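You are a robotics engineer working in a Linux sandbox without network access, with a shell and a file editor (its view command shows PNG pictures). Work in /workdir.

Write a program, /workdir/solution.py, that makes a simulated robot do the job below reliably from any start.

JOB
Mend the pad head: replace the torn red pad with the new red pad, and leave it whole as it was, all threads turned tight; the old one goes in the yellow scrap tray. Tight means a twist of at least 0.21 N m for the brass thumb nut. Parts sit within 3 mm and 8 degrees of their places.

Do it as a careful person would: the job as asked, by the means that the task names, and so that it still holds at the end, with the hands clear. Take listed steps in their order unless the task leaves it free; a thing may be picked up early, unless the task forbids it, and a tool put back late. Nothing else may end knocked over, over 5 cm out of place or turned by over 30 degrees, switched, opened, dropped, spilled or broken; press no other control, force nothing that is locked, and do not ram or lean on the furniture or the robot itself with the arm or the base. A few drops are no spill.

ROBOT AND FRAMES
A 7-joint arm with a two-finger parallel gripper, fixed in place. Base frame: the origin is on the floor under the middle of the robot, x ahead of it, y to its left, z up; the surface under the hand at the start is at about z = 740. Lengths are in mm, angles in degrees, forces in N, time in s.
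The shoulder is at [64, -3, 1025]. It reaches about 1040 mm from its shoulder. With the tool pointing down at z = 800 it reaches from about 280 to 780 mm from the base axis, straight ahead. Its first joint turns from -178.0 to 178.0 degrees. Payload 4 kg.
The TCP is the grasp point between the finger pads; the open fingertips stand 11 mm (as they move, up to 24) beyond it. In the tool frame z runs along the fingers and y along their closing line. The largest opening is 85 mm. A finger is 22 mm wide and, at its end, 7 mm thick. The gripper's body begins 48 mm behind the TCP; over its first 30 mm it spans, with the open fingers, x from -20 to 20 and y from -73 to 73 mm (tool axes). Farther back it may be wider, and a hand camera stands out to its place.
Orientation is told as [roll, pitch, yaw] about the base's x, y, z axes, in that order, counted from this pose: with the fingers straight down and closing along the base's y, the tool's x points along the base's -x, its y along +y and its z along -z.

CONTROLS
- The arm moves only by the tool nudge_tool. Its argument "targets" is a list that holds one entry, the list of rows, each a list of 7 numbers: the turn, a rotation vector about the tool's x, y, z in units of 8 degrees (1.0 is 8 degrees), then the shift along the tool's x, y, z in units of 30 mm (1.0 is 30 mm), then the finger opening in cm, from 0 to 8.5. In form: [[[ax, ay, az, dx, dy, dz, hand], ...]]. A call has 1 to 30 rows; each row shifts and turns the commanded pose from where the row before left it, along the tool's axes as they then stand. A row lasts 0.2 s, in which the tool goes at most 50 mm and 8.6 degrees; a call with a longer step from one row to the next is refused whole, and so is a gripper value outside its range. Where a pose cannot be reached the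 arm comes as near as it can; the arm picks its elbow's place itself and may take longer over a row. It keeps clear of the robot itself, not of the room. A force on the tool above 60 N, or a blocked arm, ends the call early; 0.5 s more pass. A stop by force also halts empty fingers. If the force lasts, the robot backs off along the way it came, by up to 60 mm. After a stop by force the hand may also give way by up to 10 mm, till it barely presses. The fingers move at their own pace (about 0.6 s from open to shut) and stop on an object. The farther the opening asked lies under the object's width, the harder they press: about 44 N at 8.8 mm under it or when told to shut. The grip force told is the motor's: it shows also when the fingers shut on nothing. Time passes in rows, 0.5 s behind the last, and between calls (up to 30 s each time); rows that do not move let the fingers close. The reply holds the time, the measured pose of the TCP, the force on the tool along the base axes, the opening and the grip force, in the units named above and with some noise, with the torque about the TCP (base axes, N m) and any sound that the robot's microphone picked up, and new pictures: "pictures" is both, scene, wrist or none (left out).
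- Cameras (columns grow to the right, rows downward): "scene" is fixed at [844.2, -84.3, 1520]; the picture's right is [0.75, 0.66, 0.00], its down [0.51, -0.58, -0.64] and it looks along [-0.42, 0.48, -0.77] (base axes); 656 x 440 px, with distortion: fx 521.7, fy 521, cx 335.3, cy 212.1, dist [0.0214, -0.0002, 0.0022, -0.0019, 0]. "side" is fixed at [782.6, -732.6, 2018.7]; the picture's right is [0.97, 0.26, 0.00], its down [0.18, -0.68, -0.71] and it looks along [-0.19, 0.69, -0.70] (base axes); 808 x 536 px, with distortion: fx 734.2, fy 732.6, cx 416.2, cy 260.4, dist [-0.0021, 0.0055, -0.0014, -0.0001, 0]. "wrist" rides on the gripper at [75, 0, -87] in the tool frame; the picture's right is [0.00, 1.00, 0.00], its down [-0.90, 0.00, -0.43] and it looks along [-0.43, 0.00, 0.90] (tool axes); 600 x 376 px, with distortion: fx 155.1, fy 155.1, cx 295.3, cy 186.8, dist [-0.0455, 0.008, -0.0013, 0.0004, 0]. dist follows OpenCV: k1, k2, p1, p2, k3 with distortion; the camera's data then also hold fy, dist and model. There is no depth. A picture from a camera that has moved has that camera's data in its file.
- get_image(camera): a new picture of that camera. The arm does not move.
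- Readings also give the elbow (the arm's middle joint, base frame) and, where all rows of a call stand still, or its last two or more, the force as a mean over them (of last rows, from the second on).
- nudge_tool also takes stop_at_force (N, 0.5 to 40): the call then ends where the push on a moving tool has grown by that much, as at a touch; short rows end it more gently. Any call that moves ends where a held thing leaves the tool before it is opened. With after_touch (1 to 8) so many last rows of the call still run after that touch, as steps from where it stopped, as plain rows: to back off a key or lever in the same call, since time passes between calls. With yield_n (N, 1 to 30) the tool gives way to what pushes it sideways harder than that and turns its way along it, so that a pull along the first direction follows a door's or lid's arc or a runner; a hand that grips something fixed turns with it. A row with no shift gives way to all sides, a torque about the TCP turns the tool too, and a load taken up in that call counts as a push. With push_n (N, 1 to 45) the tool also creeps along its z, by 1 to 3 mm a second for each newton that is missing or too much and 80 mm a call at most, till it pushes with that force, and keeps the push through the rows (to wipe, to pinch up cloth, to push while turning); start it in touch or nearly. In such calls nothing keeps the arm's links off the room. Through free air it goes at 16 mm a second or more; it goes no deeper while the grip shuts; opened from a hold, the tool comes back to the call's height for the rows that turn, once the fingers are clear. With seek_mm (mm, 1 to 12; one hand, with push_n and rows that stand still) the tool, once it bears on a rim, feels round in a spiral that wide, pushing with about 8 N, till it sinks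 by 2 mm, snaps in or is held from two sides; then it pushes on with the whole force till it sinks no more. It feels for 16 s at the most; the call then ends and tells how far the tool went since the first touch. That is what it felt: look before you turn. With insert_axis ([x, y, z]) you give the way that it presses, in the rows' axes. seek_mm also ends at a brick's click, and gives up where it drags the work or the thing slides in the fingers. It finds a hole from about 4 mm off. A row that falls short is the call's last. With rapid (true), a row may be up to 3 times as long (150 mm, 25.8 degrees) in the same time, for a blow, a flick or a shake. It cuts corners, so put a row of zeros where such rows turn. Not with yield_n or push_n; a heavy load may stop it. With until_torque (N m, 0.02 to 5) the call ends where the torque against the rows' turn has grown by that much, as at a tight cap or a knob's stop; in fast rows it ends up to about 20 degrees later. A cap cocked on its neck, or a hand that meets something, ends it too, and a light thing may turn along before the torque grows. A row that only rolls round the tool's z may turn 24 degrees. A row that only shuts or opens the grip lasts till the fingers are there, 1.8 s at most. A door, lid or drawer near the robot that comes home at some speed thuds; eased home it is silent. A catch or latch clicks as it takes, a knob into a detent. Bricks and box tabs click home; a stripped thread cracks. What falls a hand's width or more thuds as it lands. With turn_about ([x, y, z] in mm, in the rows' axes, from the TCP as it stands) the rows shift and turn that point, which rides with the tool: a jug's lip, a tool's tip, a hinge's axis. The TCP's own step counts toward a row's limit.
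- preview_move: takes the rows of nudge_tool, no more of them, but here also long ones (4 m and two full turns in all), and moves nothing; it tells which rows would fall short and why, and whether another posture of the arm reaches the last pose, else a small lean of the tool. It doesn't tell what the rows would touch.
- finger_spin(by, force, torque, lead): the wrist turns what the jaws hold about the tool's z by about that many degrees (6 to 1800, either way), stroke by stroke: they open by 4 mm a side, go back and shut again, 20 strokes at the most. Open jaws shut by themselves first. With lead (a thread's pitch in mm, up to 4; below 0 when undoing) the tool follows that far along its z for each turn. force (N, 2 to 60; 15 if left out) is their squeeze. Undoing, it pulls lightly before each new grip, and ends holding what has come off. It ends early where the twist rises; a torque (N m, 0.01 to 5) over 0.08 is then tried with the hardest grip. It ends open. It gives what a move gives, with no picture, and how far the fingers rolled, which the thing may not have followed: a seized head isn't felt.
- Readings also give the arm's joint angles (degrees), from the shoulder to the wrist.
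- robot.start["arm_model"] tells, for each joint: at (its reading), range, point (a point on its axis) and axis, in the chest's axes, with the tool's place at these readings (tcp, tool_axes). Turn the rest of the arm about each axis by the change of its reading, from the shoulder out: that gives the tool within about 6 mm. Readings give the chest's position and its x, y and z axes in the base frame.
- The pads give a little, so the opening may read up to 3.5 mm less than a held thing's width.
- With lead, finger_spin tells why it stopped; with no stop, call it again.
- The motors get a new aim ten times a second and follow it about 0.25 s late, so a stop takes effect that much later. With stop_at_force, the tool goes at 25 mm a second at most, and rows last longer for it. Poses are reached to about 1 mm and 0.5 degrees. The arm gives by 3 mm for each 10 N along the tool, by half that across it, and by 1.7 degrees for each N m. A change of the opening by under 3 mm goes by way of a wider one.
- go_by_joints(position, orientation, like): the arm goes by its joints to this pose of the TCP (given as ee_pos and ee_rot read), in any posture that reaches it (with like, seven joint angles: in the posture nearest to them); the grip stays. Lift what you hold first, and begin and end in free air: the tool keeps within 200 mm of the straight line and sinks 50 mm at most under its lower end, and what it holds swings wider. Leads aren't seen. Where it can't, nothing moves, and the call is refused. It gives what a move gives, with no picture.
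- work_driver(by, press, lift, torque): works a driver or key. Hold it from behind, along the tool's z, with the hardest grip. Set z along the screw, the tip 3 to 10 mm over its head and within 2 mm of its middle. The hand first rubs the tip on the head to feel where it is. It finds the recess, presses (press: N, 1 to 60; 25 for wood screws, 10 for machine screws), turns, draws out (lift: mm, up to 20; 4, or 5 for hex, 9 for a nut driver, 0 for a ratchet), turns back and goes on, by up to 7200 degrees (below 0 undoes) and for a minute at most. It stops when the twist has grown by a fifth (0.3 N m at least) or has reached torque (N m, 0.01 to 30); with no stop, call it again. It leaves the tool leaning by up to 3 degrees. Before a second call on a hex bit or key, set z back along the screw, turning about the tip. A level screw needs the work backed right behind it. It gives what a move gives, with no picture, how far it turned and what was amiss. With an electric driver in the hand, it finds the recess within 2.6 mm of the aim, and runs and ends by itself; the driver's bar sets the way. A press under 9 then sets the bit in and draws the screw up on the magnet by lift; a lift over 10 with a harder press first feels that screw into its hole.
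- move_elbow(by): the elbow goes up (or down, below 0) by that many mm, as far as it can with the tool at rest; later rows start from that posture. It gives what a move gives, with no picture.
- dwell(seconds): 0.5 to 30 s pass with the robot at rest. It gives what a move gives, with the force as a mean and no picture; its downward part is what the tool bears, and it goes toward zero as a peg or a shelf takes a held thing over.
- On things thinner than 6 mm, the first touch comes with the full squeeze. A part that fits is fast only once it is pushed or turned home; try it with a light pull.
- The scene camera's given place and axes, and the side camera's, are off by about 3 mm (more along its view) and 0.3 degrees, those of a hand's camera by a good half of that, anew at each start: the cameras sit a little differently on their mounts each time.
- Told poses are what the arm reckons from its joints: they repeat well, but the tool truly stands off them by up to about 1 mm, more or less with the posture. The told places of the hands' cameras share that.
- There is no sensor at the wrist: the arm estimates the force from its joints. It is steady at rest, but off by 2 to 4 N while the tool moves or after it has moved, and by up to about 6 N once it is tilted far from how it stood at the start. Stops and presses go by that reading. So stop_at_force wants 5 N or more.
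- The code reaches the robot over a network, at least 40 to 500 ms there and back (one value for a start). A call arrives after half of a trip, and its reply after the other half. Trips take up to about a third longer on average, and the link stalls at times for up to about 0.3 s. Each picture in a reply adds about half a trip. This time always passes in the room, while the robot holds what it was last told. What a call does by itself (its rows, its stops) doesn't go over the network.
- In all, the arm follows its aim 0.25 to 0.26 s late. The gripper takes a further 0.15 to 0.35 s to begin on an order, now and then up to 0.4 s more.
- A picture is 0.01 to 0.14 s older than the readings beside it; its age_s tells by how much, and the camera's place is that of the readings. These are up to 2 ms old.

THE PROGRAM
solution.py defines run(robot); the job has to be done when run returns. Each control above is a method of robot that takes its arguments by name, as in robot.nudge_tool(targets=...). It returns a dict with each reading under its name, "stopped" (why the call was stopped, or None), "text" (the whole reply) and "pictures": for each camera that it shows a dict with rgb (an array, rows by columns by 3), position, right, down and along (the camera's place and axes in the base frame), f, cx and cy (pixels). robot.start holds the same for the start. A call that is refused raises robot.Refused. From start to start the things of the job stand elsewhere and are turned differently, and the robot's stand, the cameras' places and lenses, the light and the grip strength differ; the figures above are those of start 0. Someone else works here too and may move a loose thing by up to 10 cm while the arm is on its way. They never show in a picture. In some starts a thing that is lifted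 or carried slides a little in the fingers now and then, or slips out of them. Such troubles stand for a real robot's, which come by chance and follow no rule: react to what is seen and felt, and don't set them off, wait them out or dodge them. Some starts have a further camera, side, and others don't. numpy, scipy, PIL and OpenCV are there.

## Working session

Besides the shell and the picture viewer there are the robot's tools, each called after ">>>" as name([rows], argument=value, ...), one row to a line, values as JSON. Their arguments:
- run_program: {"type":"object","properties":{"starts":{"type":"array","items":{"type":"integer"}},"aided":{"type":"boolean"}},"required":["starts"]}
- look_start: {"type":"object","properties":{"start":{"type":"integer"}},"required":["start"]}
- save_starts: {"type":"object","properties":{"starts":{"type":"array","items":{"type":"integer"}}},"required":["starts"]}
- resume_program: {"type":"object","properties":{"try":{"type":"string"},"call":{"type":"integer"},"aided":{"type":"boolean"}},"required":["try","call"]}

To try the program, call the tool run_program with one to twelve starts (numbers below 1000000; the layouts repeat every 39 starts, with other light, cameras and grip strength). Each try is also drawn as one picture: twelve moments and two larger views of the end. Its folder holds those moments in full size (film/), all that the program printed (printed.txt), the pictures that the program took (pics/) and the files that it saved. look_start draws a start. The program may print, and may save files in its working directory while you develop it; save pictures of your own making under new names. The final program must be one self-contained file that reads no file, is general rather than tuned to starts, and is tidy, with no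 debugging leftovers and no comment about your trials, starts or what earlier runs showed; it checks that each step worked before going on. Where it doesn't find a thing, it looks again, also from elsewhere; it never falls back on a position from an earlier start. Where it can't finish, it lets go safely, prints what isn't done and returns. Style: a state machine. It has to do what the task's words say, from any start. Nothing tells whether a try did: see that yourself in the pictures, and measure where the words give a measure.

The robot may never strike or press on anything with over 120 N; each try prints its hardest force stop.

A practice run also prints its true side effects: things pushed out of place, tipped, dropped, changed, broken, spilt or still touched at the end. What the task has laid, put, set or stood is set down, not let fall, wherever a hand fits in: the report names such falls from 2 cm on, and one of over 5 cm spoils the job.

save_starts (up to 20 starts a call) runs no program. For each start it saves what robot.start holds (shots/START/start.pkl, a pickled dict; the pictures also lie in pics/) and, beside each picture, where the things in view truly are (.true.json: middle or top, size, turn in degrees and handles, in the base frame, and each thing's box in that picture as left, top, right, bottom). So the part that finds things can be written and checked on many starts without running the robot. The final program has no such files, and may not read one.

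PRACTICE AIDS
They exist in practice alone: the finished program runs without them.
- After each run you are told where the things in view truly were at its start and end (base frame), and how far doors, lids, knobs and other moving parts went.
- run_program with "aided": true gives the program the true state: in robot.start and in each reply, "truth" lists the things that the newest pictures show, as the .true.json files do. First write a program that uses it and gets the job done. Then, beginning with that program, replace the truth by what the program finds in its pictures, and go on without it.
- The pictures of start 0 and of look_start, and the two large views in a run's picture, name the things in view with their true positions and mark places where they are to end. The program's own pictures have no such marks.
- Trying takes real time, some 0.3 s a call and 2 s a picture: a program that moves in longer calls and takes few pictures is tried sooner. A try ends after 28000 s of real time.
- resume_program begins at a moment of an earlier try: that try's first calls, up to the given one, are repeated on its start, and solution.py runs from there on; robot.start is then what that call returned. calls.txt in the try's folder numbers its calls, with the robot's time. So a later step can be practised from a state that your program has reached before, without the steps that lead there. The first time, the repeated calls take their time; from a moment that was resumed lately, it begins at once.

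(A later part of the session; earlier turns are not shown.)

```bash
cd /workdir; cat src/d_arm.py src/e_bench.py
```

```text
# ---------------------------------------------------------------- the robot

class Setback(Exception):
    """A step didn't work; it may be tried again."""


class OutOfReach(Setback):
    """The arm came only as near to a pose as it could."""


class Arm:
    """Turns poses of the hand into rows for nudge_tool, and keeps the newest readings."""

    ROLL_LIMIT, BEND_LIMIT = 158.0, 112.0
    TOOL_SIGNS = np.array([-1, 1, -1, -1, 1, -1])

    def __init__(self, robot):
        self.robot = robot
        self.read(robot.start)
        self.aim, self.opening = self.pose, min(self.width, 85.0)
        self.load, self.hold = None, None
        model = robot.start["arm_model"]
        joints = np.array(model["point"])
        self.shoulder = robot.start["chest position"] + np.r_[joints[0, :2], joints[1, 2]]
        self.links = np.linalg.norm(joints[[3, 5]] - joints[[1, 3]], axis=1)
        self.hand_length = np.linalg.norm(joints[5] - model["tcp"])

    def read(self, reply):
        roll, pitch, yaw = reply["ee_rot"]
        self.pose = frame(*reply["ee_pos"], yaw, pitch, roll)
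        self.reply, self.width = reply, reply["width"]

    def wrist(self, pose):
        return pose[:3, 3] + self.hand_length * pose[:3, 2]

    def swing(self, pose):
        return bearing(self.wrist(pose) - self.shoulder)

    def roll_at(self, pose):
        """What the last joint reads at a pose with the elbow up; near its ends, on its present side."""
        roll, reading = wrap(180 + yaw_of(pose) - self.swing(pose)), self.reply["joint angles"][6]
        return roll if abs(roll - reading) < 305 else reading + wrap(roll - reading)

    def reaches(self, pose):
        outward = self.wrist(pose) - self.shoulder
        radius, span, (upper, lower) = np.linalg.norm(outward[:2]), np.linalg.norm(outward), self.links
        if radius < 250 or span > upper + lower - 12 or abs(self.roll_at(pose)) > self.ROLL_LIMIT:
            return False
        dip = np.arccos((span ** 2 + lower ** 2 - upper ** 2) / (2 * span * lower)) - np.arctan2(outward[2], radius)
        forearm = np.r_[outward[:2] / radius * np.cos(dip), -np.sin(dip)]
        return -forearm @ pose[:3, 2] > np.cos(np.radians(self.BEND_LIMIT))

    def line(self, start, end, stride):
        """Poses along a straight way; the hand turns the way round that its last joint allows."""
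        turn = self.roll_at(end) - self.roll_at(start) + wrap(self.swing(end) - self.swing(start))
        first, last = (step_between(np.eye(4), pose @ frame(yaw=-yaw_of(pose))) for pose in (start, end))
        count = int(max(distance(start, end) / stride,
                        np.hypot(turn, np.linalg.norm(last[3:] - first[3:])) / 7)) + 1
        return [motion(first + share * (last - first)) @ frame(yaw=yaw_of(start) + share * turn)
                for share in np.arange(1, count + 1) / count]

    def follow(self, poses, **options):
        """Goes through the poses, a row for each. Tells whether a touch ended the way."""
        for index in range(0, len(poses), 30):
            start, batch = self.aim, poses[index:index + 30]
            steps = [step_between(a, b) * self.TOOL_SIGNS for a, b in zip([start] + batch, batch)]
            rows = [np.r_[step[3:] / 8, step[:3] / 30, self.opening / 10].round(6).tolist() for step in steps]
            self.read(self.robot.nudge_tool(targets=[rows], **options))
            stop, text = self.reply["stopped"], self.reply["text"]
            short = "out of reach" in text
            if stop and "row's line" in text:
                way = batch[-1][:3, 3] - start[:3, 3]
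                self.aim = shifted(start, way * (way @ (self.pose - start)[:3, 3]) / max(way @ way, 1e-6))
            else:
                self.aim = self.pose if stop or short else batch[-1]
            if self.load:
                self.load.pose = self.pose @ self.hold
                if self.reply["grip_force"] < 3:
                    lost, self.load = self.load, None
                    raise Setback(f"the {lost.name} slipped out of the fingers")
            if short:
                raise OutOfReach("a place is out of the arm's reach")
            if stop and not {"stop_at_force", "seek_mm"} & set(options):
                raise Setback(f"the arm stopped short: {stop}")
            if stop:
                return True
        return False

    def move(self, goal, stride=30.0):
        self.follow(self.line(self.aim, goal, stride) + [goal])

    def feel(self, goal, force=8.0, stride=4.5):
        """Moves straight to the goal unless something is met first; tells whether it was."""
        return self.follow(self.line(self.aim, goal, stride), stop_at_force=force)

    def trim(self):
        """Makes the next move take up most of what the hand stands off its aim; tells if that is little."""
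        miss = step_between(self.aim, self.pose)
        self.aim = self.aim @ motion(0.7 * miss)
        return np.abs(miss[:3]).max() < 0.35 and np.abs(miss[3:]).max() < 0.25

    def settle(self, goal, rounds=2):
        for _ in range(rounds):
            self.move(goal)
            if self.trim():
                break

    def set_fingers(self, opening):
        self.opening = min(opening, 85.0)
        self.follow([self.aim] * 2)

    def stroke(self, opening, turn, rise=0.0):
        """Sets the fingers, then rolls the hand about its own axis while it rises."""
        self.opening = opening
        count = int(abs(turn) / 23.9) + 1
        self.follow([self.aim @ frame(z=rise * share, yaw=turn * share)
                     for share in np.r_[0:count + 1, count] / count])


class Eyes:
    """Takes pictures and masks the robot in them."""

    def __init__(self, arm):
        self.arm = arm
        self.gains = {name: white_balance(picture["rgb"])
                      for name, picture in arm.robot.start["pictures"].items()}
        self.correction = np.eye(4)

    def middle(self, height):
        """The place at that height which the scene camera looks at."""
        position, along = (np.array(self.arm.robot.start["pictures"]["scene"][k]) for k in ("position", "along"))
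        return position + along * (height - position[2]) / along[2]

    def wrist(self, hide_load=True):
        arm = self.arm
        arm.follow([arm.aim], pictures="wrist")
        view = View(arm.reply["pictures"]["wrist"], self.gains["wrist"]).corrected(self.correction)
        return self._masked(view, hand_blocks(arm.width)[:7], hide_load)

    def fixed(self):
        arm, views = self.arm, []
        joints = [arm.shoulder, np.array(arm.reply["elbow"]), arm.wrist(arm.pose)]
        girth = block(90, 90, -45, 45)
        for name in sorted(set(self.gains) - {"wrist"}):
            view = View(arm.robot.get_image(camera=name)["pictures"][name], self.gains[name])
            for first, second in zip(joints, joints[1:]):
                view.hide(np.vstack([first + girth, second + girth]))
            views.append(self._masked(view, hand_blocks(arm.width), True))
        return views

    def _masked(self, view, blocks, hide_load):
        for body in blocks:
            view.hide(place(self.arm.pose, body))
        if hide_load and self.arm.load:
            view.hide(place(self.arm.load.pose, self.arm.load.skin))
        return view


# ---------------------------------------------------------------- planning on the bench

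@dataclass
class Grasp:
    """The hand's pose in a part's frame, and how wide the fingers stand on their way there."""
    grip: Grip
    offset: np.ndarray
    opening: float


def grasp_offset(grip, spin=0.0, pitch=0.0, along=0.0):
    """The hand's pose in a part's frame; a pitched hand goes no deeper with its fingers' corners."""
    slope = np.sin(np.radians(pitch))
    height = grip.tips[0] + 11 * abs(slope) if abs(pitch) <= 90 else grip.tips[1] - 11 * abs(slope)
    return frame(x=along, yaw=spin) @ frame(x=-6 * slope, z=height, pitch=pitch) @ frame(z=finger_reach(grip.width))


class Bench:
    """What stands where on the table, and the grasps, ways and places that this leaves free."""

    CELL, EXTENT = 4.0, 1100.0
    LOOSE_HEIGHT, HEADROOM, STEEPEST_HAND = 41.0, 11.0, 53.0

    def __init__(self, arm):
        self.arm = arm
        self.table = TABLE_GUESS
        self.things = []
        self.head = None
        self.random = np.random.default_rng(0)
        self.corner = arm.shoulder[:2] - self.EXTENT
        self.room = np.zeros((int(2 * self.EXTENT / self.CELL),) * 2, np.float32)

    def add(self, name, shape, pose):
        self.things.append(Thing(name, shape, pose))
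        return self.things[-1]

    def others(self, thing=None):
        return [other for other in self.things if other not in (thing, self.arm.load)]

    def finder(self, shape, views, thing=None):
        return Finder(shape, views, self.others(thing), self.table)

    def lies_flat(self, pose):
        return tilt_of(pose) < 6 and abs(pose[2, 3] - self.table) < 2.5

    def set_table(self, height):
        for thing in self.things:
            thing.pose = thing.seat = raised(thing.pose, height - self.table)
        self.table = height

    def cells(self, points):
        return (points[..., :2] - self.corner) / self.CELL

    def map_free_room(self, views):
        """Notes for each place on the table how far the bare green reaches round it."""
        x, y = np.meshgrid(*(low + self.CELL * np.arange(len(self.room)) for low in self.corner))
        points = np.stack([x, y, np.full_like(x, self.table)], -1)
        bare = np.uint8(np.any([sample(np.float32(view.classes == GREEN), view.project(points)) > 0.9
                                for view in views], axis=0))
        self.room = cv2.distanceTransform(cv2.medianBlur(bare, 3), cv2.DIST_L2, 5) * self.CELL

    def table_spots(self, centre, radius):
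        """A grid of places round a centre that lie on the table and within the arm's reach."""
        spots = spots_round(centre, radius)
        hull = cv2.convexHull(cv2.findNonZero(np.uint8(self.room > 8)))
        table = cv2.fillConvexPoly(np.zeros_like(self.room), hull, 1) * (self.relief() < 100)
        near = np.linalg.norm(spots - self.arm.shoulder[:2], axis=1) < self.arm.links.sum() + 180
        return spots[near & (sample(table, self.cells(spots)) > 0.5)]

    def gap(self, points, ignoring=None):
        return min((thing.gap_to(points) for thing in self.others(ignoring)), default=np.inf)

    def hand_gap(self, pose, opening, ignoring=None):
        """The room between the hand and the things; none where it would come near the table."""
        skin = hand_skin(round(opening))
        points = place(pose, skin)
        heights = points[:, 2] - self.table - 0.07 * np.maximum(skin[:, 2], 0)
        return self.gap(points, ignoring) if heights.min() > 0.5 else -1.0

    def workable(self, pose, openings, ignoring=None):
        """The least room that the hand has at a pose and over it, or -1 if it can't get there."""
        above = pose @ frame(z=35)
        if tilt_of(pose) > self.STEEPEST_HAND or not all(map(self.arm.reaches, (pose, above, raised(above, 25)))):
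            return -1.0
        return min([self.hand_gap(pose, opening, ignoring) for opening in openings]
                   + [self.hand_gap(above, max(openings), ignoring)])

    def relief(self):
        """For each place on the table, the height of what stands on it or close by."""
        tops = np.zeros_like(self.room)
        bodies = [place(thing.pose, body) for thing in self.others() for body in thing.shape.bodies]
        for body in sorted(bodies, key=lambda body: body[:, 2].max()):
            hull = cv2.convexHull(np.int32(self.cells(body).round()))
            cv2.fillConvexPoly(tops, hull, float(body[:, 2].max() - self.table))
        return cv2.dilate(tops, cv2.getStructuringElement(cv2.MORPH_ELLIPSE, (5, 5)))

    def route(self, goal):
        """Poses along a way to the goal, straight or bowed, that stays low but clear of all things,
        of loose ones wherever they are, and keeps a load over the bare table where it can."""
        arm, relief = self.arm, self.relief()
        load = place(arm.hold, arm.load.skin) if arm.load else np.empty((0, 3))
        skin = np.vstack([hand_skin(round(arm.opening)), load])
        stride = 20 if arm.load else 30
        length = distance(arm.aim, goal) + 1
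        aside = frame(yaw=bearing((goal - arm.aim)[:3, 3]))[:3, 1]
        options = []
        for bow in (0, 35, -35, 70, -70, 110, -110):
            poses = np.array([arm.aim] + arm.line(arm.aim, goal, stride * length / (length + 2 * abs(bow))))
            poses[:, :3, 3] += np.outer(bow * np.sin(np.linspace(0, np.pi, len(poses))), aside)
            points = place(poses, skin)
            tops = sample(relief, self.cells(points))
            tops = np.where(tops > self.LOOSE_HEIGHT + 5, tops + self.HEADROOM, self.LOOSE_HEIGHT)
            lifts = np.maximum(self.table + tops + self.HEADROOM - points[..., 2], 0).max(1)
            poses[:, 2, 3] = maximum_filter1d(poses[:, 2, 3] + lifts, 3)
            corners = [arm.aim, poses[0], *poses, poses[-1], goal, goal]
            steps = np.diff(np.array(corners)[:, :3, 3], axis=0)
            cost = np.linalg.norm(steps * (1, 1, 3), axis=1).sum()
            cost += 500 * sum(not arm.reaches(pose) for pose in poses)
            if arm.load:
                under = self.cells(place(poses, load))
                cost += 60 * ((sample(relief, under) > 0) | (sample(self.room, under) < 15)).any(1).sum()
            options.append((cost, corners))
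        corners = min(options, key=lambda option: option[0])[1]
        return [pose for start, end in zip(corners, corners[1:]) for pose in arm.line(start, end, 1.3 * stride)]

    def viewpoint(self, target, height, along, across, yaw=0):
        """A pose to look from, drawn toward the robot till it is clear and within reach."""
        pose = frame(*target[:2], self.table + height, yaw_of(self.head.pose) + yaw) @ frame(along, across)
        for _ in range(40):
            if self.arm.reaches(raised(pose, 15)) and self.hand_gap(pose, self.arm.opening) > 12:
                break
            outward = (pose[:3, 3] - self.arm.shoulder) * (1, 1, 0)
            radius = np.linalg.norm(outward)
            pose = shifted(pose, outward / radius * (-10 if radius > 420 else 10) + (0, 0, 3))
        return pose

    def best_grasp(self, part, whim=0.0):
        """The most upright and central grasp that leaves the hand room; `whim` varies the choice."""
        options = []
        for rank, grip in enumerate(part.shape.grips):
            for spin, pitch, along in itertools.product(grip.spins, range(-170, 181, 10), grip.alongs):
                offset = grasp_offset(grip, spin, pitch, along)
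                pose = part.pose @ offset
                if tilt_of(pose) < self.STEEPEST_HAND:
                    cost = (0.7 * abs(pitch) + 0.01 * pitch ** 2 + 0.012 * tilt_of(pose) ** 2 + 0.6 * abs(along)
                            + abs(self.arm.roll_at(pose) - self.arm.roll_at(self.head.pose)) / 60
                            + 25 * rank + whim * self.random.random())
                    options += [(cost - spare, Grasp(grip, offset, grip.width + spare)) for spare in (18, 10)]
        best, least = None, np.inf
        for cost, grasp in sorted(options, key=lambda option: option[0]):
            if cost >= least:
                break
            pose, skin = part.pose @ grasp.offset, hand_skin(round(grasp.opening))
            room = min(self.workable(pose, (grasp.grip.width, grasp.opening), part),
                       part.gap_to(place(pose, skin[skin[:, 2] > 45])))
            cost += 7 * max(5 - room, 0)
            if room > 0 and cost < least:
                best, least = grasp, cost
        if best is None:
            raise Setback(f"the hand finds no room to take the {part.name}")
        return best

    def bare_places(self, part, attitude, facing):
        """Poses for a part, tilted as in `attitude`, on the bare table; the nearest come first."""
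        near = (part.pose if part.spot is None else part.spot)[:2, 3]
        booked = [thing for thing in self.others(part) if thing.spot is not None]
        centres = place(self.head.pose, np.pad(spots_round(np.zeros(2), 400, 10), ((0, 0), (0, 1))))[:, :2]
        options = []
        for turn in range(-135, 181, 45):
            pose = frame(z=self.table - place(attitude, part.skin)[:, 2].min(), yaw=facing + turn) @ attitude
            room = sample(self.room, self.cells(centres[:, None] + place(pose, part.skin)[:, :2])).min(1)
            costs = (np.linalg.norm(centres - near, axis=1) + 6 * np.maximum(34 - room, 0)
                     + 40 * (turn != 0) + 20 * (turn % 90 != 0))
            options += [(cost, pose, centre) for cost, centre in zip(costs[room > 14], centres[room > 14])]
        options.sort(key=lambda option: option[0])
        for _, pose, centre in options[:600] + options[600::13]:
            pose = shifted(pose, (*centre, 0))
            skin = place(pose, part.skin)
            if all(thing.gap_to(skin, thing.spot) > 28 for thing in booked) and self.gap(skin, part) > 26:
                yield pose

    def find_spot(self, part, hold):
        """Where a part, held so, can be put by as upright as may be, and be taken up again to right it further.

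        A part that is held very much aslant may be set on its edge, from where it rights itself.
        """
        grip, hand = part.shape.grips[0], inverse(hold)
        openings = (grip.width + 18,)
        facing = yaw_of(self.head.pose) + (yaw_of(hold) if part.is_round else 0)
        spin = bearing(hand[:3, 1]) + (90 if hand[2, 0] > 0 else -90)
        for rest, tilt in [(0, 0), (0, 10), (0, 20)] + [(rest, rest) for rest in part.shape.rests[1:]]:
            attitude = frame(yaw=spin, pitch=-tilt) @ frame(yaw=-spin)
            if tilt_of(attitude @ hand) > self.STEEPEST_HAND:
                continue
            regrasps = ([grasp_offset(grip, spin, rest - 42), grasp_offset(grip, spin + 180, 50 - rest)]
                        if rest else [grasp_offset(grip), grasp_offset(grip, 180)])
            for pose in self.bare_places(part, attitude, facing):
                if (self.workable(raised(pose @ hand, 3), openings, part) > 6
                        and any(self.workable(pose @ offset, openings, part) > 6 for offset in regrasps)):
                    return pose
        raise Setback(f"there is no free place for the {part.name}")

    def find_tray_place(self, tray, part, hold):
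        """Where to set a part down in the tray; the hand leans outward if it must, to reach."""
        outward = frame(yaw=bearing(tray.pose[:3, 3] - self.arm.shoulder))
        facing = yaw_of(self.head.pose) + yaw_of(hold)
        options = itertools.product((0, -14, 14, -28, 28), (0, -13, 13), range(-165, 180, 15), range(0, 41, 5))
        for x, y, turn, lean in sorted(options, key=lambda o: np.hypot(o[0], o[1]) + abs(o[2]) / 8 + 4 * o[3]):
            pose = outward @ frame(pitch=-lean) @ inverse(outward) @ frame(yaw=facing + turn)
            pose[:3, 3] = place(tray.pose, [(x, y, TRAY_FLOOR - place(pose, part.skin)[:, 2].min())])[0]
            if (tray.gap_to(place(pose, part.skin)) > 8
                    and self.workable(pose @ inverse(hold), (self.arm.width + 14,)) > 5):
                return pose
        raise Setback("the hand can't get into the tray")
```

```bash
cd /workdir; sed -n 1,300p src/f_job.py
```

```text
# ---------------------------------------------------------------- the job

# How far an edge fit may shift and turn a pose.
FLAT, TUMBLED, IN_HAND = (5, 5, 0, 0, 0, 10), (5, 5, 4, 8, 8, 10), (4, 1, 3, 2, 8, 4)
CAMERA_ERROR = (2, 2, 3, 0.17, 0.17, 0.17)

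STROKE, LOOSE_JAWS, TIGHT_TWIST = 286.0, 39.0, 0.38

State = enum.Enum("State", "POSTURE SURVEY MEASURE PLAN NEXT FIND_TORN LOCATE PICK UNSCREW LIFT PARK "
                           "SCRAP FIT SCREW TIGHTEN CHECK RECOVER GIVE_UP RETREAT END")


class Job:
    """The state machine: each state is the method of its name, which gives the next state.

    `moves` lists what is left to do, each entry a part and the state that puts it down.
    """

    MOST_TRIES = 12

    def __init__(self, robot):
        self.robot = robot
        self.arm = Arm(robot)
        self.eyes = Eyes(self.arm)
        self.bench = Bench(self.arm)
        self.tray = self.cover = self.plate = self.new_pad = self.torn_pad = None
        self.nuts, self.pads, self.moves = [], [], None
        self.tries, self.regrips, self.true_hold, self.trouble = 0, 0, False, None

    @property
    def part(self):
        return self.moves[0][0]

    @property
    def destination(self):
        return self.moves[0][1]

    def run(self, state=State.POSTURE):
        while state is not State.END:
            try:
                state = getattr(self, state.name.lower())()
            except (Setback, self.robot.Refused) as trouble:
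                self.trouble = str(trouble)
                self.tries += 1
                state = {State.GIVE_UP: State.RETREAT, State.RETREAT: State.END}.get(
                    state, State.RECOVER if self.tries < self.MOST_TRIES else State.GIVE_UP)
        self.report()

    def report(self):
        goals = {State.PARK: "taken off", State.SCRAP: "put in the tray", State.FIT: "fitted"}
        if self.moves is None:
            print(f"Not done: nothing was taken apart, because {self.trouble}.")
        elif self.moves:
            print(f"Stopped, because {self.trouble}. Not done:",
                  "; ".join(f"{part.name} not {goals[goal]}" for part, goal in self.moves))
        else:
            print("Done: the new pad is in, both nuts are tight, the cover is on, the torn pad is in the tray.")

    # ------------------------------------------------------------ shared steps

    def travel(self, goal, opening=None):
        self.arm.opening = opening or self.arm.opening
        self.arm.follow(self.bench.route(goal))

    def look(self, target, *offsets, height=112):
        """Wrist views of a place; each offset is along and across the hand, and its turn from the head's."""
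        if not self.arm.load:
            self.arm.opening = 85
        views = []
        for offset in offsets:
            with contextlib.suppress(OutOfReach):
                self.travel(self.bench.viewpoint(target, height, *offset))
            views.append(self.eyes.wrist())
        return views

    def look_closely(self, pose):
        """Four near views of a part; they differ from try to try."""
        turn = (0, 0, -110, -40, -160)[self.tries % 5]
        return self.look(pose[:3, 3], (10, 0, turn - 80), (115, 0, turn), (60, -70, turn), (0, 0, turn),
                         height=105 + np.clip(pose[2, 3] - self.bench.table, 0, 50) / 2)

    def review(self, views):
        """Finds those loose things again that are seen not to lie where they were."""
        for thing in self.bench.others(self.part):
            if (thing is self.tray or thing.shape.grips) and self.bench.lies_flat(thing.pose):
                finder = self.bench.finder(thing.shape, views, thing)
                before = finder.quality(thing.pose)
                if before < (0.7 if thing is self.tray else -0.1):
                    pose = finder.search(spots_round(thing.pose[:3, 3], 220))
                    if finder.quality(pose) > max(before + 0.2, 0.4):
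                        thing.pose = thing.twin_near(pose, thing.pose)

    def locate_tray(self):
        tray = self.tray
        views = self.eyes.fixed() + self.look(tray.pose[:3, 3], (40, -70), (110, 0))
        self.review(views)
        finder = self.bench.finder(TRAY, views, tray)
        tray.pose = finder.polish(tray.pose[None])
        if finder.quality(tray.pose) < 0.5:
            raise Setback("the scrap tray isn't seen")

    def likely_places(self, part):
        """Where a part was last known, then whatever looks most like it in ever wider views."""
        yield part.pose
        for centre, radius in ((part.pose[:3, 3], 200), (self.bench.head.pose[:3, 3], 600)):
            views = self.look(centre, (50 - radius / 2, -80), (50 + radius / 3, -20), height=220)
            views += self.eyes.fixed()
            self.review(views)
            finder, spots = self.bench.finder(part.shape, views, part), self.bench.table_spots(centre, radius)
            for _ in range(2):
                if not len(spots):
                    break
                guess = max((finder.search(spots, tumbled) for tumbled in (False, True)), key=finder.quality)
                spots = spots[np.linalg.norm(spots - guess[:2, 3], axis=1) > 110]
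                yield guess

    def pinpoint(self, part, views, near):
        """The pose of a part that lies near the given one, and how well its edges and colours bear that out."""
        bench = self.bench
        finder = bench.finder(part.shape, views, part)
        pivot = frame(z=part.height / 2)
        lookalikes = [thing for thing in bench.others(part) if thing.is_round and part.is_round]

        def fitted(guess):
            pose, support, _ = fit_edges(part.shape, views, guess, TUMBLED)
            flat = bench.lies_flat(pose)
            if flat:
                pose, support, _ = fit_edges(part.shape, views, levelled(pose, bench.table), FLAT, spans=(3, 1.5))
            if any(thing.gap_to([(pose @ pivot)[:3, 3]]) < 3 for thing in lookalikes):
                return 0.0, pose, 0.0
            sunk = max(bench.table - 2 - place(pose, np.vstack(part.shape.bodies))[:, 2].min(), 0)
            likelihood = 0.05 * (flat - sunk - tilt_of(pose) / 180)
            return support + 0.5 * finder.quality(pose) + likelihood, pose, support

        def best():
            return max(fits, key=lambda fit: fit[0])

        def further_guesses():
            for rest, yaw in itertools.product(part.shape.rests[1:2], range(0, 360, 30)):
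                yield frame(*(best()[1] @ pivot)[:3, 3], yaw, rest) @ inverse(pivot)
            for share in (-0.2, 0.2, -0.1, 0.1):
                yield best()[1] @ frame(x=share * finder.size)
            for step in finder.random.normal(size=(24, 6)) * (10, 10, 4, 4, 2, 5):
                yield shifted(levelled(near), (0, 0, min(part.seat[2, 3] + 4 - near[2, 3], 0))) @ motion(step)
            for step in finder.random.normal(size=(16, 6)) * TUMBLED:
                yield best()[1] @ pivot @ motion(step) @ inverse(pivot)

        spots = spots_round(near[:3, 3], 50 + finder.size / 2, 5)
        found = [finder.search(spots, tumbled, yaw_of(near) + np.array([-spread, spread]))
                 for tumbled, spread in ((False, 180), (True, 180), (True, 180), (True, 12), (True, 12))]
        spins = [frame(yaw=spin) for spin in (range(0, 90, 22) if part.shape is PAD else (0,))]
        fits = [fitted(guess) for guess in [near, part.seat] + [pose @ spin for pose in found for spin in spins]]
        if 180 in part.shape.rests:
            fits += [fitted(part.upturned(fit[1])) for fit in fits]
        for guess in further_guesses():
            if best()[2] > 0.92:
                break
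            fits.append(fitted(guess))
        score, pose, _ = best()
        if part.shape is COVER and (pose @ pivot)[2, 3] < bench.table + PLATE_TOP:
            lid = shell(LID * (0.94, 0.85, 1), 4)
            pose = max((pose, part.upturned(pose)), key=lambda way_up: dimmest(views, place(way_up, lid)))
        return part.twin_near(pose, part.pose), score

    def check_hold(self):
        """Looks at the held part, if it shows its top, and notes how it lies if it has slid in the fingers."""
        arm, part = self.arm, self.arm.load
        if max(tilt_of(arm.hold), tilt_of(part.pose)) > 60:
            return
        view = self.eyes.wrist(hide_load=False)
        pose, support, _ = fit_edges(part.shape, [view], part.pose, IN_HAND, spans=(3, 2, 1.5))
        if support < 0.6:
            guess = Finder(part.shape, [view], [], self.bench.table).polish(part.pose[None], True)
            fits = [fit_edges(part.shape, [view], start, IN_HAND, spans=(10, 6, 4, 2.5, 1.5))
                    for start in (part.pose, guess)]
            pose, support = max([(pose, support + 0.1)] + fits, key=lambda fit: fit[1])[:2]
        points = np.vstack([np.zeros((1, 3)), match_edges(view, part.shape, part.pose, 1)[0]])
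        moved = view.project(place(pose, points)) - view.project(place(part.pose, points))
        if support > 0.35 and np.percentile(np.linalg.norm(moved, axis=1), 70) > 1.0:
            arm.hold, self.true_hold = inverse(arm.pose) @ pose, False

    def take(self, part, grip):
        """Closes the fingers on a part and makes sure that they have it."""
        arm = self.arm
        arm.set_fingers(grip.width - grip.squeeze)
        if arm.reply["grip_force"] < 3 or not -4 < arm.width - grip.width < 3:
            raise Setback(f"the fingers didn't close on the {part.name}")

    def let_go(self):
        arm, part = self.arm, self.part
        arm.load = None
        arm.set_fingers(max(arm.width, arm.opening) + 14)
        arm.move(arm.aim @ part.standoff(arm.aim), 12)

    def draw_up(self, height):
        """Raises the held part gently, and lets it go if it sticks."""
        if self.arm.feel(raised(self.arm.aim, height), 13, 3):
            self.arm.move(raised(self.arm.aim, -1))
            self.let_go()
            raise Setback(f"the {self.part.name} is stuck")

    def set_down(self, pose):
        """Lowers the held part till it bears, and lets it go. Tells whether it bore where expected."""
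        arm = self.arm
        goal = pose @ inverse(arm.hold)
        arm.move(raised(goal, 22))
        if not (arm.feel(raised(goal, 5)) or arm.feel(raised(goal, -15), 6, 1.5)):
            raise Setback(f"nothing bears the {self.part.name}")
        as_expected = abs(arm.pose[2, 3] - goal[2, 3]) < 3
        self.let_go()
        return as_expected

    def must_regrip(self):
        """Whether the held part has to be put by and taken up more squarely first."""
        exacting = self.destination is State.FIT and self.regrips < 6
        return tilt_of(self.arm.hold) > 25 or (exacting and not self.true_hold)

    def is_in_tray(self, part):
        middle = place(inverse(self.tray.pose) @ part.pose, [(0, 0, part.height / 2)])[0]
        return bool((np.abs(middle) < (55, 40, 34)).all())

    def is_threaded(self, part):
        offset = step_between(part.seat, part.pose)
        return (part.shape is NUT and tilt_of(part.pose) < 20 and np.hypot(*offset[:2]) < 3
                and offset[2] < THREAD_START - PLATE_TOP + 2.5)

    def wound(self, nut, roll):
        """The hand's pose on a nut that sits on its stud, with the last joint at the given angle."""
        pose = raised(nut.seat, nut.pose[2, 3] - nut.seat[2, 3]) @ grasp_offset(NUT.grips[0])
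        return pose @ frame(yaw=roll - self.arm.roll_at(pose))

    def finish_move(self):
        self.moves.pop(0)
        return State.NEXT

    # ------------------------------------------------------------ getting to know the bench

    def posture(self):
        """Brings an arm that stands with its shoulder turned backward into its usual posture."""
        arm = self.arm
        if arm.reply["joint angles"][1] < 0:
            swing = arm.swing(arm.pose)
            pose = frame(*arm.shoulder[:2], self.bench.table + 380, swing) @ frame(360, yaw=-90)
            arm.move(shifted(arm.aim, (pose - arm.aim)[:3, 3]))
            arm.read(self.robot.go_by_joints(position=pose[:3, 3].tolist(), orientation=[0, 0, yaw_of(pose)],
                                             like=[swing, 10, 0, 80, 0, 90, 90]))
            arm.aim = arm.pose
        return State.SURVEY

    def survey(self):
        arm, bench = self.arm, self.bench
        bench.things.clear()
        views = [self.eyes.wrist()] + self.eyes.fixed()

        def find(name, shape, spots, least, **options):
            finder = bench.finder(shape, views)
            pose = finder.search(spots, **options)
            if finder.quality(pose) < least:
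                raise Setback(f"the {name} isn't seen")
            return bench.add(name, shape, pose)

        head = bench.head = find("pad head", HEAD, spots_round(arm.shoulder, 900), 0.15)
        head.pose = head.twin_near(head.pose, frame(yaw=arm.swing(head.pose) - 90))
        centre, facing = head.pose[:3, 3], yaw_of(head.pose)
        offsets = sorted([(-220, -100), (130, -100)], key=lambda o: distance(head.pose @ frame(*o), arm.pose))
        views += self.look(centre, *offsets, height=230 + 15 * self.tries)
        self.tray = find("scrap tray", TRAY, spots_round(centre, 550), 0.4)
        leaflet = find("leaflet", LEAFLET, spots_round(centre, 550), -1, yaws=(facing - 60, facing + 60))
        leaflet.pose, support, _ = fit_edges(LEAFLET, views, leaflet.pose, (15, 15, 0, 0, 0, 4),
                                             spans=(16, 12, 8, 5, 3))
        if bench.finder(LEAFLET, views, leaflet).quality(leaflet.pose) < 0.5:
            bench.things.remove(leaflet)
        self.new_pad = find("new pad", PAD, spots_round(centre, 600), 0.15)
        bench.map_free_room(views)
        return State.MEASURE

    def measure(self):
        """Finds the head's height by touching a nut, then its place and the wrist camera's own
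        error from views with the hand turned both ways."""
        arm, bench, head = self.arm, self.bench, self.bench.head
        views = self.look(head.pose[:3, 3], (130, 0), (-85, 0))
        head.pose = fit_edges(HEAD, views, head.pose, (8, 8, 4, 0, 0, 3), spans=(12, 9, 6, 4, 2))[0]
        touch = head.pose @ frame(STUDS[0], 0, PLATE_TOP + 16 + finger_reach(10))
        self.travel(raised(touch, 30), 10)
        arm.settle(raised(touch, 12), 1)
        if not arm.feel(raised(touch, -10), 6, 1.2) or abs(arm.pose[2, 3] - touch[2, 3]) > 8:
            raise Setback("the nut isn't felt where it is seen")
        arm.follow([arm.aim])
        bench.set_table(head.pose[2, 3] + arm.pose[2, 3] - touch[2, 3])
        head.pose = levelled(head.pose, bench.table)
        arm.move(raised(touch, 30))
        views += self.look(head.pose[:3, 3], (0, 0), (0, -75),
                           (0, 75, 180), (-85, 0, 180), (0, 0, 180), (130, 0, 180), height=98)
        fits = [fit_edges(HEAD, views, head.pose @ frame(x, y), (4, 4, 0, 0, 0, 2), CAMERA_ERROR,
                          spans=(12, 9, 7, 5, 3, 2, 1.5)) for x, y in spots_round(np.zeros(2), 4, 4)]
        head.pose, support, correction = max(fits, key=lambda fit: fit[1])
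        if support < 0.6:
            raise Setback("the pad head doesn't look as it should")
```

```bash
cd /workdir; sed -n 300,600p src/f_job.py
```

```text
            raise Setback("the pad head doesn't look as it should")
        self.eyes.correction = correction
        return State.PLAN

    def plan(self):
        bench, head = self.bench, self.bench.head.pose
        self.cover = bench.add("dust cover", COVER, head @ frame(z=PLATE_TOP))
        self.plate = bench.add("clamp plate", PLATE, head @ frame(z=PLATE_SEAT))
        self.nuts = [bench.add("thumb nut", NUT, head @ frame(x, 0, PLATE_TOP)) for x in STUDS]
        self.pads = [bench.add("pad", PAD, head @ frame(x, 0, PAD_SEAT)) for x in POCKETS]
        bench.head.shape = FIXTURE
        self.torn_pad = self.pads[0]
        self.torn_pad.name = "torn pad"
        for part in (self.plate, self.cover, *self.nuts):
            part.spot = bench.find_spot(part, inverse(grasp_offset(part.shape.grips[0])))
        layers = [self.cover, *self.nuts, self.plate]
        self.moves = ([(part, State.PARK) for part in layers] + [(self.torn_pad, State.SCRAP)]
                      + [(part, State.FIT) for part in [self.new_pad] + layers[::-1]])
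        return State.NEXT

    def next(self):
        self.tries = self.regrips = 0
        if not self.moves:
            return State.RETREAT
        return {self.torn_pad: State.FIND_TORN, self.new_pad: State.LOCATE}.get(self.part, State.PICK)

    def find_torn(self):
        """Sees which pocket of the open head holds the red pad."""
        views = self.look(self.bench.head.pose[:3, 3], (60, 0))
        seats = np.array([pad.seat for pad in self.pads])
        redness = Finder(PAD, views, [], self.bench.table).rate(seats)
        for pad, seat in zip(self.pads, seats[np.argsort(-redness)]):
            pad.pose = pad.seat = seat
        self.new_pad.seat = self.torn_pad.seat
        self.locate_tray()
        return State.PICK

    def locate(self):
        """Looks closely wherever the part may be, till it is seen beyond doubt; else takes the best sighting."""
        part, sightings = self.part, []
        for guess in self.likely_places(part):
            pose, score = self.pinpoint(part, self.look_closely(guess), guess)
            if score > 0.65 and np.linalg.norm((pose - guess)[:2, 3]) > 45:
                pose, score = self.pinpoint(part, self.look_closely(pose), pose)
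            sightings.append((score, pose))
            if score > 0.8:
                break
        score, pose = max(sightings, key=lambda sighting: sighting[0])
        if score < 0.6:
            self.tries += 2
            raise Setback(f"the {part.name} isn't seen")
        part.pose = pose
        return self.finish_move() if self.destination is State.SCRAP and self.is_in_tray(part) else State.PICK

    # ------------------------------------------------------------ taking a part up

    def pick(self):
        arm, bench, part = self.arm, self.bench, self.part
        if self.is_threaded(part):
            return State.UNSCREW
        grasp = bench.best_grasp(part, 6 * max(self.tries - 2 * bench.lies_flat(part.pose), 0))
        standoff = part.standoff(part.pose @ grasp.offset)
        self.travel(part.pose @ grasp.offset @ standoff, grasp.opening)
        if part.pose is not part.seat and tilt_of(part.pose) < 60:
            pose, support, _ = fit_edges(part.shape, [self.eyes.wrist()], part.pose, FLAT)
            if support < 0.45 or distance(pose, part.pose) > 6:
                raise Setback(f"the {part.name} isn't where it was")
            part.pose = pose
        goal = part.pose @ grasp.offset
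        arm.trim()
        arm.settle(goal @ standoff @ frame(z=-6), 1)
        if arm.feel(goal @ frame(z=2)):
            raise Setback(f"the fingers met something at the {part.name}")
        arm.follow([arm.aim])
        arm.trim()
        arm.move(goal)
        self.take(part, grasp.grip)
        flat = bench.lies_flat(part.pose)
        if flat:
            part.pose = fit_edges(part.shape, [self.eyes.wrist()], part.pose, FLAT, spans=(3, 2, 1.5))[0]
        if part.is_round:
            part.pose = part.twin_near(part.pose, arm.pose)
        arm.load, arm.hold = part, inverse(arm.pose) @ part.pose
        self.true_hold = flat and grasp.grip is part.shape.grips[0] and np.linalg.norm(grasp.offset[:2, 3]) < 1
        return State.LIFT

    def unscrew(self):
        """Undoes a nut stroke by stroke, till it follows a light pull."""
        arm, nut, grip = self.arm, self.part, NUT.grips[0]
        goal = self.wound(nut, -STROKE / 2)
        self.travel(raised(goal, 28), LOOSE_JAWS + 6)
        arm.trim()
        if arm.feel(raised(goal, 2)):
            raise Setback("the fingers met something at the nut")
        arm.settle(goal)
        self.take(nut, grip)
        for _ in range(14):
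            arm.stroke(grip.width - grip.squeeze, STROKE, LEAD * STROKE / 360)
            rest, height = arm.aim, arm.pose[2, 3]
            nut.pose = arm.pose @ inverse(grasp_offset(grip))
            if nut.pose[2, 3] > self.bench.table + THREAD_START - 2:
                arm.move(raised(rest, 3))
                if arm.pose[2, 3] > height + 1.4:
                    arm.load, arm.hold = nut, inverse(grasp_offset(grip))
                    self.true_hold = False
                    return State.LIFT
                arm.move(rest)
            arm.stroke(LOOSE_JAWS, -STROKE)
        raise Setback("the nut doesn't come off")

    def lift(self):
        self.draw_up(self.part.shape.entry + 14)
        self.check_hold()
        return State.PARK if self.must_regrip() else self.destination

    # ------------------------------------------------------------ putting a part down

    def park(self):
        """Puts the held part by on the table, for later or to take it up better."""
        arm, bench, part = self.arm, self.bench, self.part
        for _ in range(3):
            spot = part.spot = bench.find_spot(part, arm.hold)
            self.travel(raised(spot @ inverse(arm.hold), 48))
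            self.check_hold()
            self.review([self.eyes.wrist()] + self.eyes.fixed())
            if (bench.gap(place(spot, part.skin)) > 18
                    and bench.hand_gap(raised(spot @ inverse(arm.hold), 5), arm.width + 14) > 3):
                break
        else:
            raise Setback(f"there is no free place for the {part.name}")
        if not self.set_down(spot):
            raise Setback(f"the {part.name} didn't come to rest as expected")
        if tilt_of(spot) < 45:
            part.pose = levelled(part.pose, bench.table)
            if self.destination is State.PARK:
                return self.finish_move()
        self.regrips += 1
        if self.regrips > 12:
            raise Setback(f"the {part.name} can't be taken up squarely")
        return State.PICK

    def scrap(self):
        """Sets the torn pad down in the tray, after a last look at the tray from right above."""
        arm, bench, part, tray = self.arm, self.bench, self.part, self.tray
        self.review([self.eyes.wrist()] + self.eyes.fixed())
        for _ in range(3):
            self.travel(raised(bench.find_tray_place(tray, part, arm.hold) @ inverse(arm.hold), 44))
            if bench.finder(TRAY, [self.eyes.wrist()], tray).quality(tray.pose) > 0.7:
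                break
            self.locate_tray()
        else:
            raise Setback("the scrap tray isn't where it was")
        self.check_hold()
        pose = bench.find_tray_place(tray, part, arm.hold)
        arm.move(raised(pose @ inverse(arm.hold), 44))
        self.set_down(pose)
        finder = bench.finder(PAD, self.look(pose[:3, 3], (0, 0), (90, 0)), part)
        part.pose = finder.polish(levelled(pose, bench.table + TRAY_FLOOR)[None], True)
        if finder.quality(part.pose) < 0.15 or not self.is_in_tray(part):
            raise Setback("the torn pad isn't seen in the tray")
        return self.finish_move()

    def fit(self):
        """Lowers the held part into its place, feeling round for it if it bears on the rim."""
        arm, part = self.arm, self.part
        seat = raised(part.seat, THREAD_START - PLATE_TOP) if part.shape is NUT else part.seat
        goal = seat @ inverse(arm.hold)
        entry = part.shape.entry
        self.travel(raised(goal, 44 if part in (self.plate, self.cover) else 20))
        self.check_hold()
        if self.must_regrip():
            return State.PARK
        goal = seat @ inverse(arm.hold)
        arm.trim()
        arm.settle(raised(goal, arm.pose[2, 3] - goal[2, 3] - 3), 1)
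        hanging = arm.reply["ft_force"][2]

        def is_home():
            arm.follow([arm.aim])
            return arm.pose[2, 3] - goal[2, 3] < 1.4

        touched = arm.feel(raised(goal, entry + 8))
        for _ in range(2):
            for height in (7, 5, 3.5, 2.5, 2, 1.5):
                if touched or arm.reply["ft_force"][2] > hanging + 7:
                    raise Setback(f"the {part.name} met something over its place")
                arm.move(raised(goal, entry + height))
                if arm.trim() and height < 4:
                    break
            arm.feel(raised(goal, entry - 3), 5, 0.8) or arm.feel(raised(goal, -3), 6, 1.2)
            if not is_home():
                arm.follow([arm.aim] * 3, push_n=8, seek_mm=3)
            if is_home():
                break
            self.draw_up(goal[2, 3] + entry + 8 - arm.aim[2, 3])
        else:
            raise Setback(f"the {part.name} doesn't go into its place")
        if part.shape is NUT:
            return State.SCREW
        self.let_go()
        return State.CHECK

    def screw(self):
        """Spins the nut down most of its thread, with a grip that would slip before it does harm."""
        arm, nut, grip = self.arm, self.part, NUT.grips[0]
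        arm.load = None
        arm.set_fingers(LOOSE_JAWS)
        travel = THREAD_START - PLATE_TOP
        nut.pose = raised(nut.seat, travel)
        arm.stroke(LOOSE_JAWS, STROKE / 2 - arm.roll_at(arm.aim))
        arm.settle(self.wound(nut, STROKE / 2), 3)
        sink = LEAD * STROKE / 360
        for count in range(int(travel / sink) - 1):
            push = 1.5 if count == 0 else 0.0
            if push:
                self.take(nut, grip)
                arm.move(raised(arm.aim, -push))
            arm.stroke(grip.width - 5.5, -STROKE, -sink)
            arm.stroke(LOOSE_JAWS, STROKE, push)
            nut.pose = raised(nut.pose, -sink)
        return State.TIGHTEN

    def tighten(self):
        arm, nut = self.arm, self.part
        arm.stroke(LOOSE_JAWS, 60 - arm.roll_at(arm.aim))
        for _ in range(4):
            nut.pose = raised(nut.seat, 1.5)
            arm.settle(self.wound(nut, arm.roll_at(arm.aim)), 3)
            arm.read(self.robot.finger_spin(by=720, force=20, torque=TIGHT_TWIST, lead=LEAD))
            arm.aim, arm.opening = arm.pose, arm.width
            tight = "torque asked" in arm.reply["text"]
            if tight:
                break
        nut.pose = nut.seat
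        arm.move(raised(arm.aim, 30), 12)
        if not tight:
            raise Setback("the nut doesn't get tight")
        return State.CHECK

    def check(self):
        """Sees from three sides whether the part sits in its place."""
        part = self.part
        pose, support, _ = fit_edges(part.shape, self.look_closely(part.seat), part.seat, (2, 2, 2, 2, 2, 2),
                                     spans=(4, 2.5, 1.5))
        offset = step_between(part.seat, pose)
        if support < 0.4 or np.linalg.norm(offset[:3]) > 2 or tilt_of(pose) > 3:
            raise Setback(f"the {part.name} doesn't sit in its place")
        part.pose, part.spot = part.seat, None
        return self.finish_move()

    # ------------------------------------------------------------ trouble, and the end

    def recover(self):
        """Backs off; then puts a held part by, looks for a lost one, or surveys from another side."""
        arm, bench = self.arm, self.bench
        if arm.load:
            self.draw_up(25)
            self.check_hold()
            return State.PARK
        arm.set_fingers(arm.width + 20)
        arm.feel(arm.aim @ frame(z=np.clip(bench.table + 110 - arm.aim[2, 3], 0, 30)), 16)
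        if self.moves is not None:
            return State.LOCATE
        swing = bearing(self.eyes.middle(bench.table) - arm.shoulder) + 8 * self.tries * (-1) ** self.tries
        self.travel(frame(*arm.shoulder[:2], bench.table + 300, swing) @ frame(420, yaw=-90))
        return State.SURVEY if self.tries < 5 else State.GIVE_UP

    def give_up(self):
        """Sets down whatever is held, on a free place if there is one."""
        arm = self.arm
        if arm.load:
            try:
                self.travel(raised(self.bench.find_spot(arm.load, arm.hold) @ inverse(arm.hold), 30))
            finally:
                arm.feel(raised(arm.aim, self.bench.table - arm.aim[2, 3]), 6, 2)
                self.let_go()
        return State.RETREAT

    def retreat(self):
        arm = self.arm
        arm.feel(raised(arm.aim, 20), 16)
        if self.moves is not None:
            self.travel(self.bench.viewpoint(self.bench.head.pose[:3, 3], 250, 0, -150), 85)
        return State.END


def run(robot):
    Job(robot).run()
```

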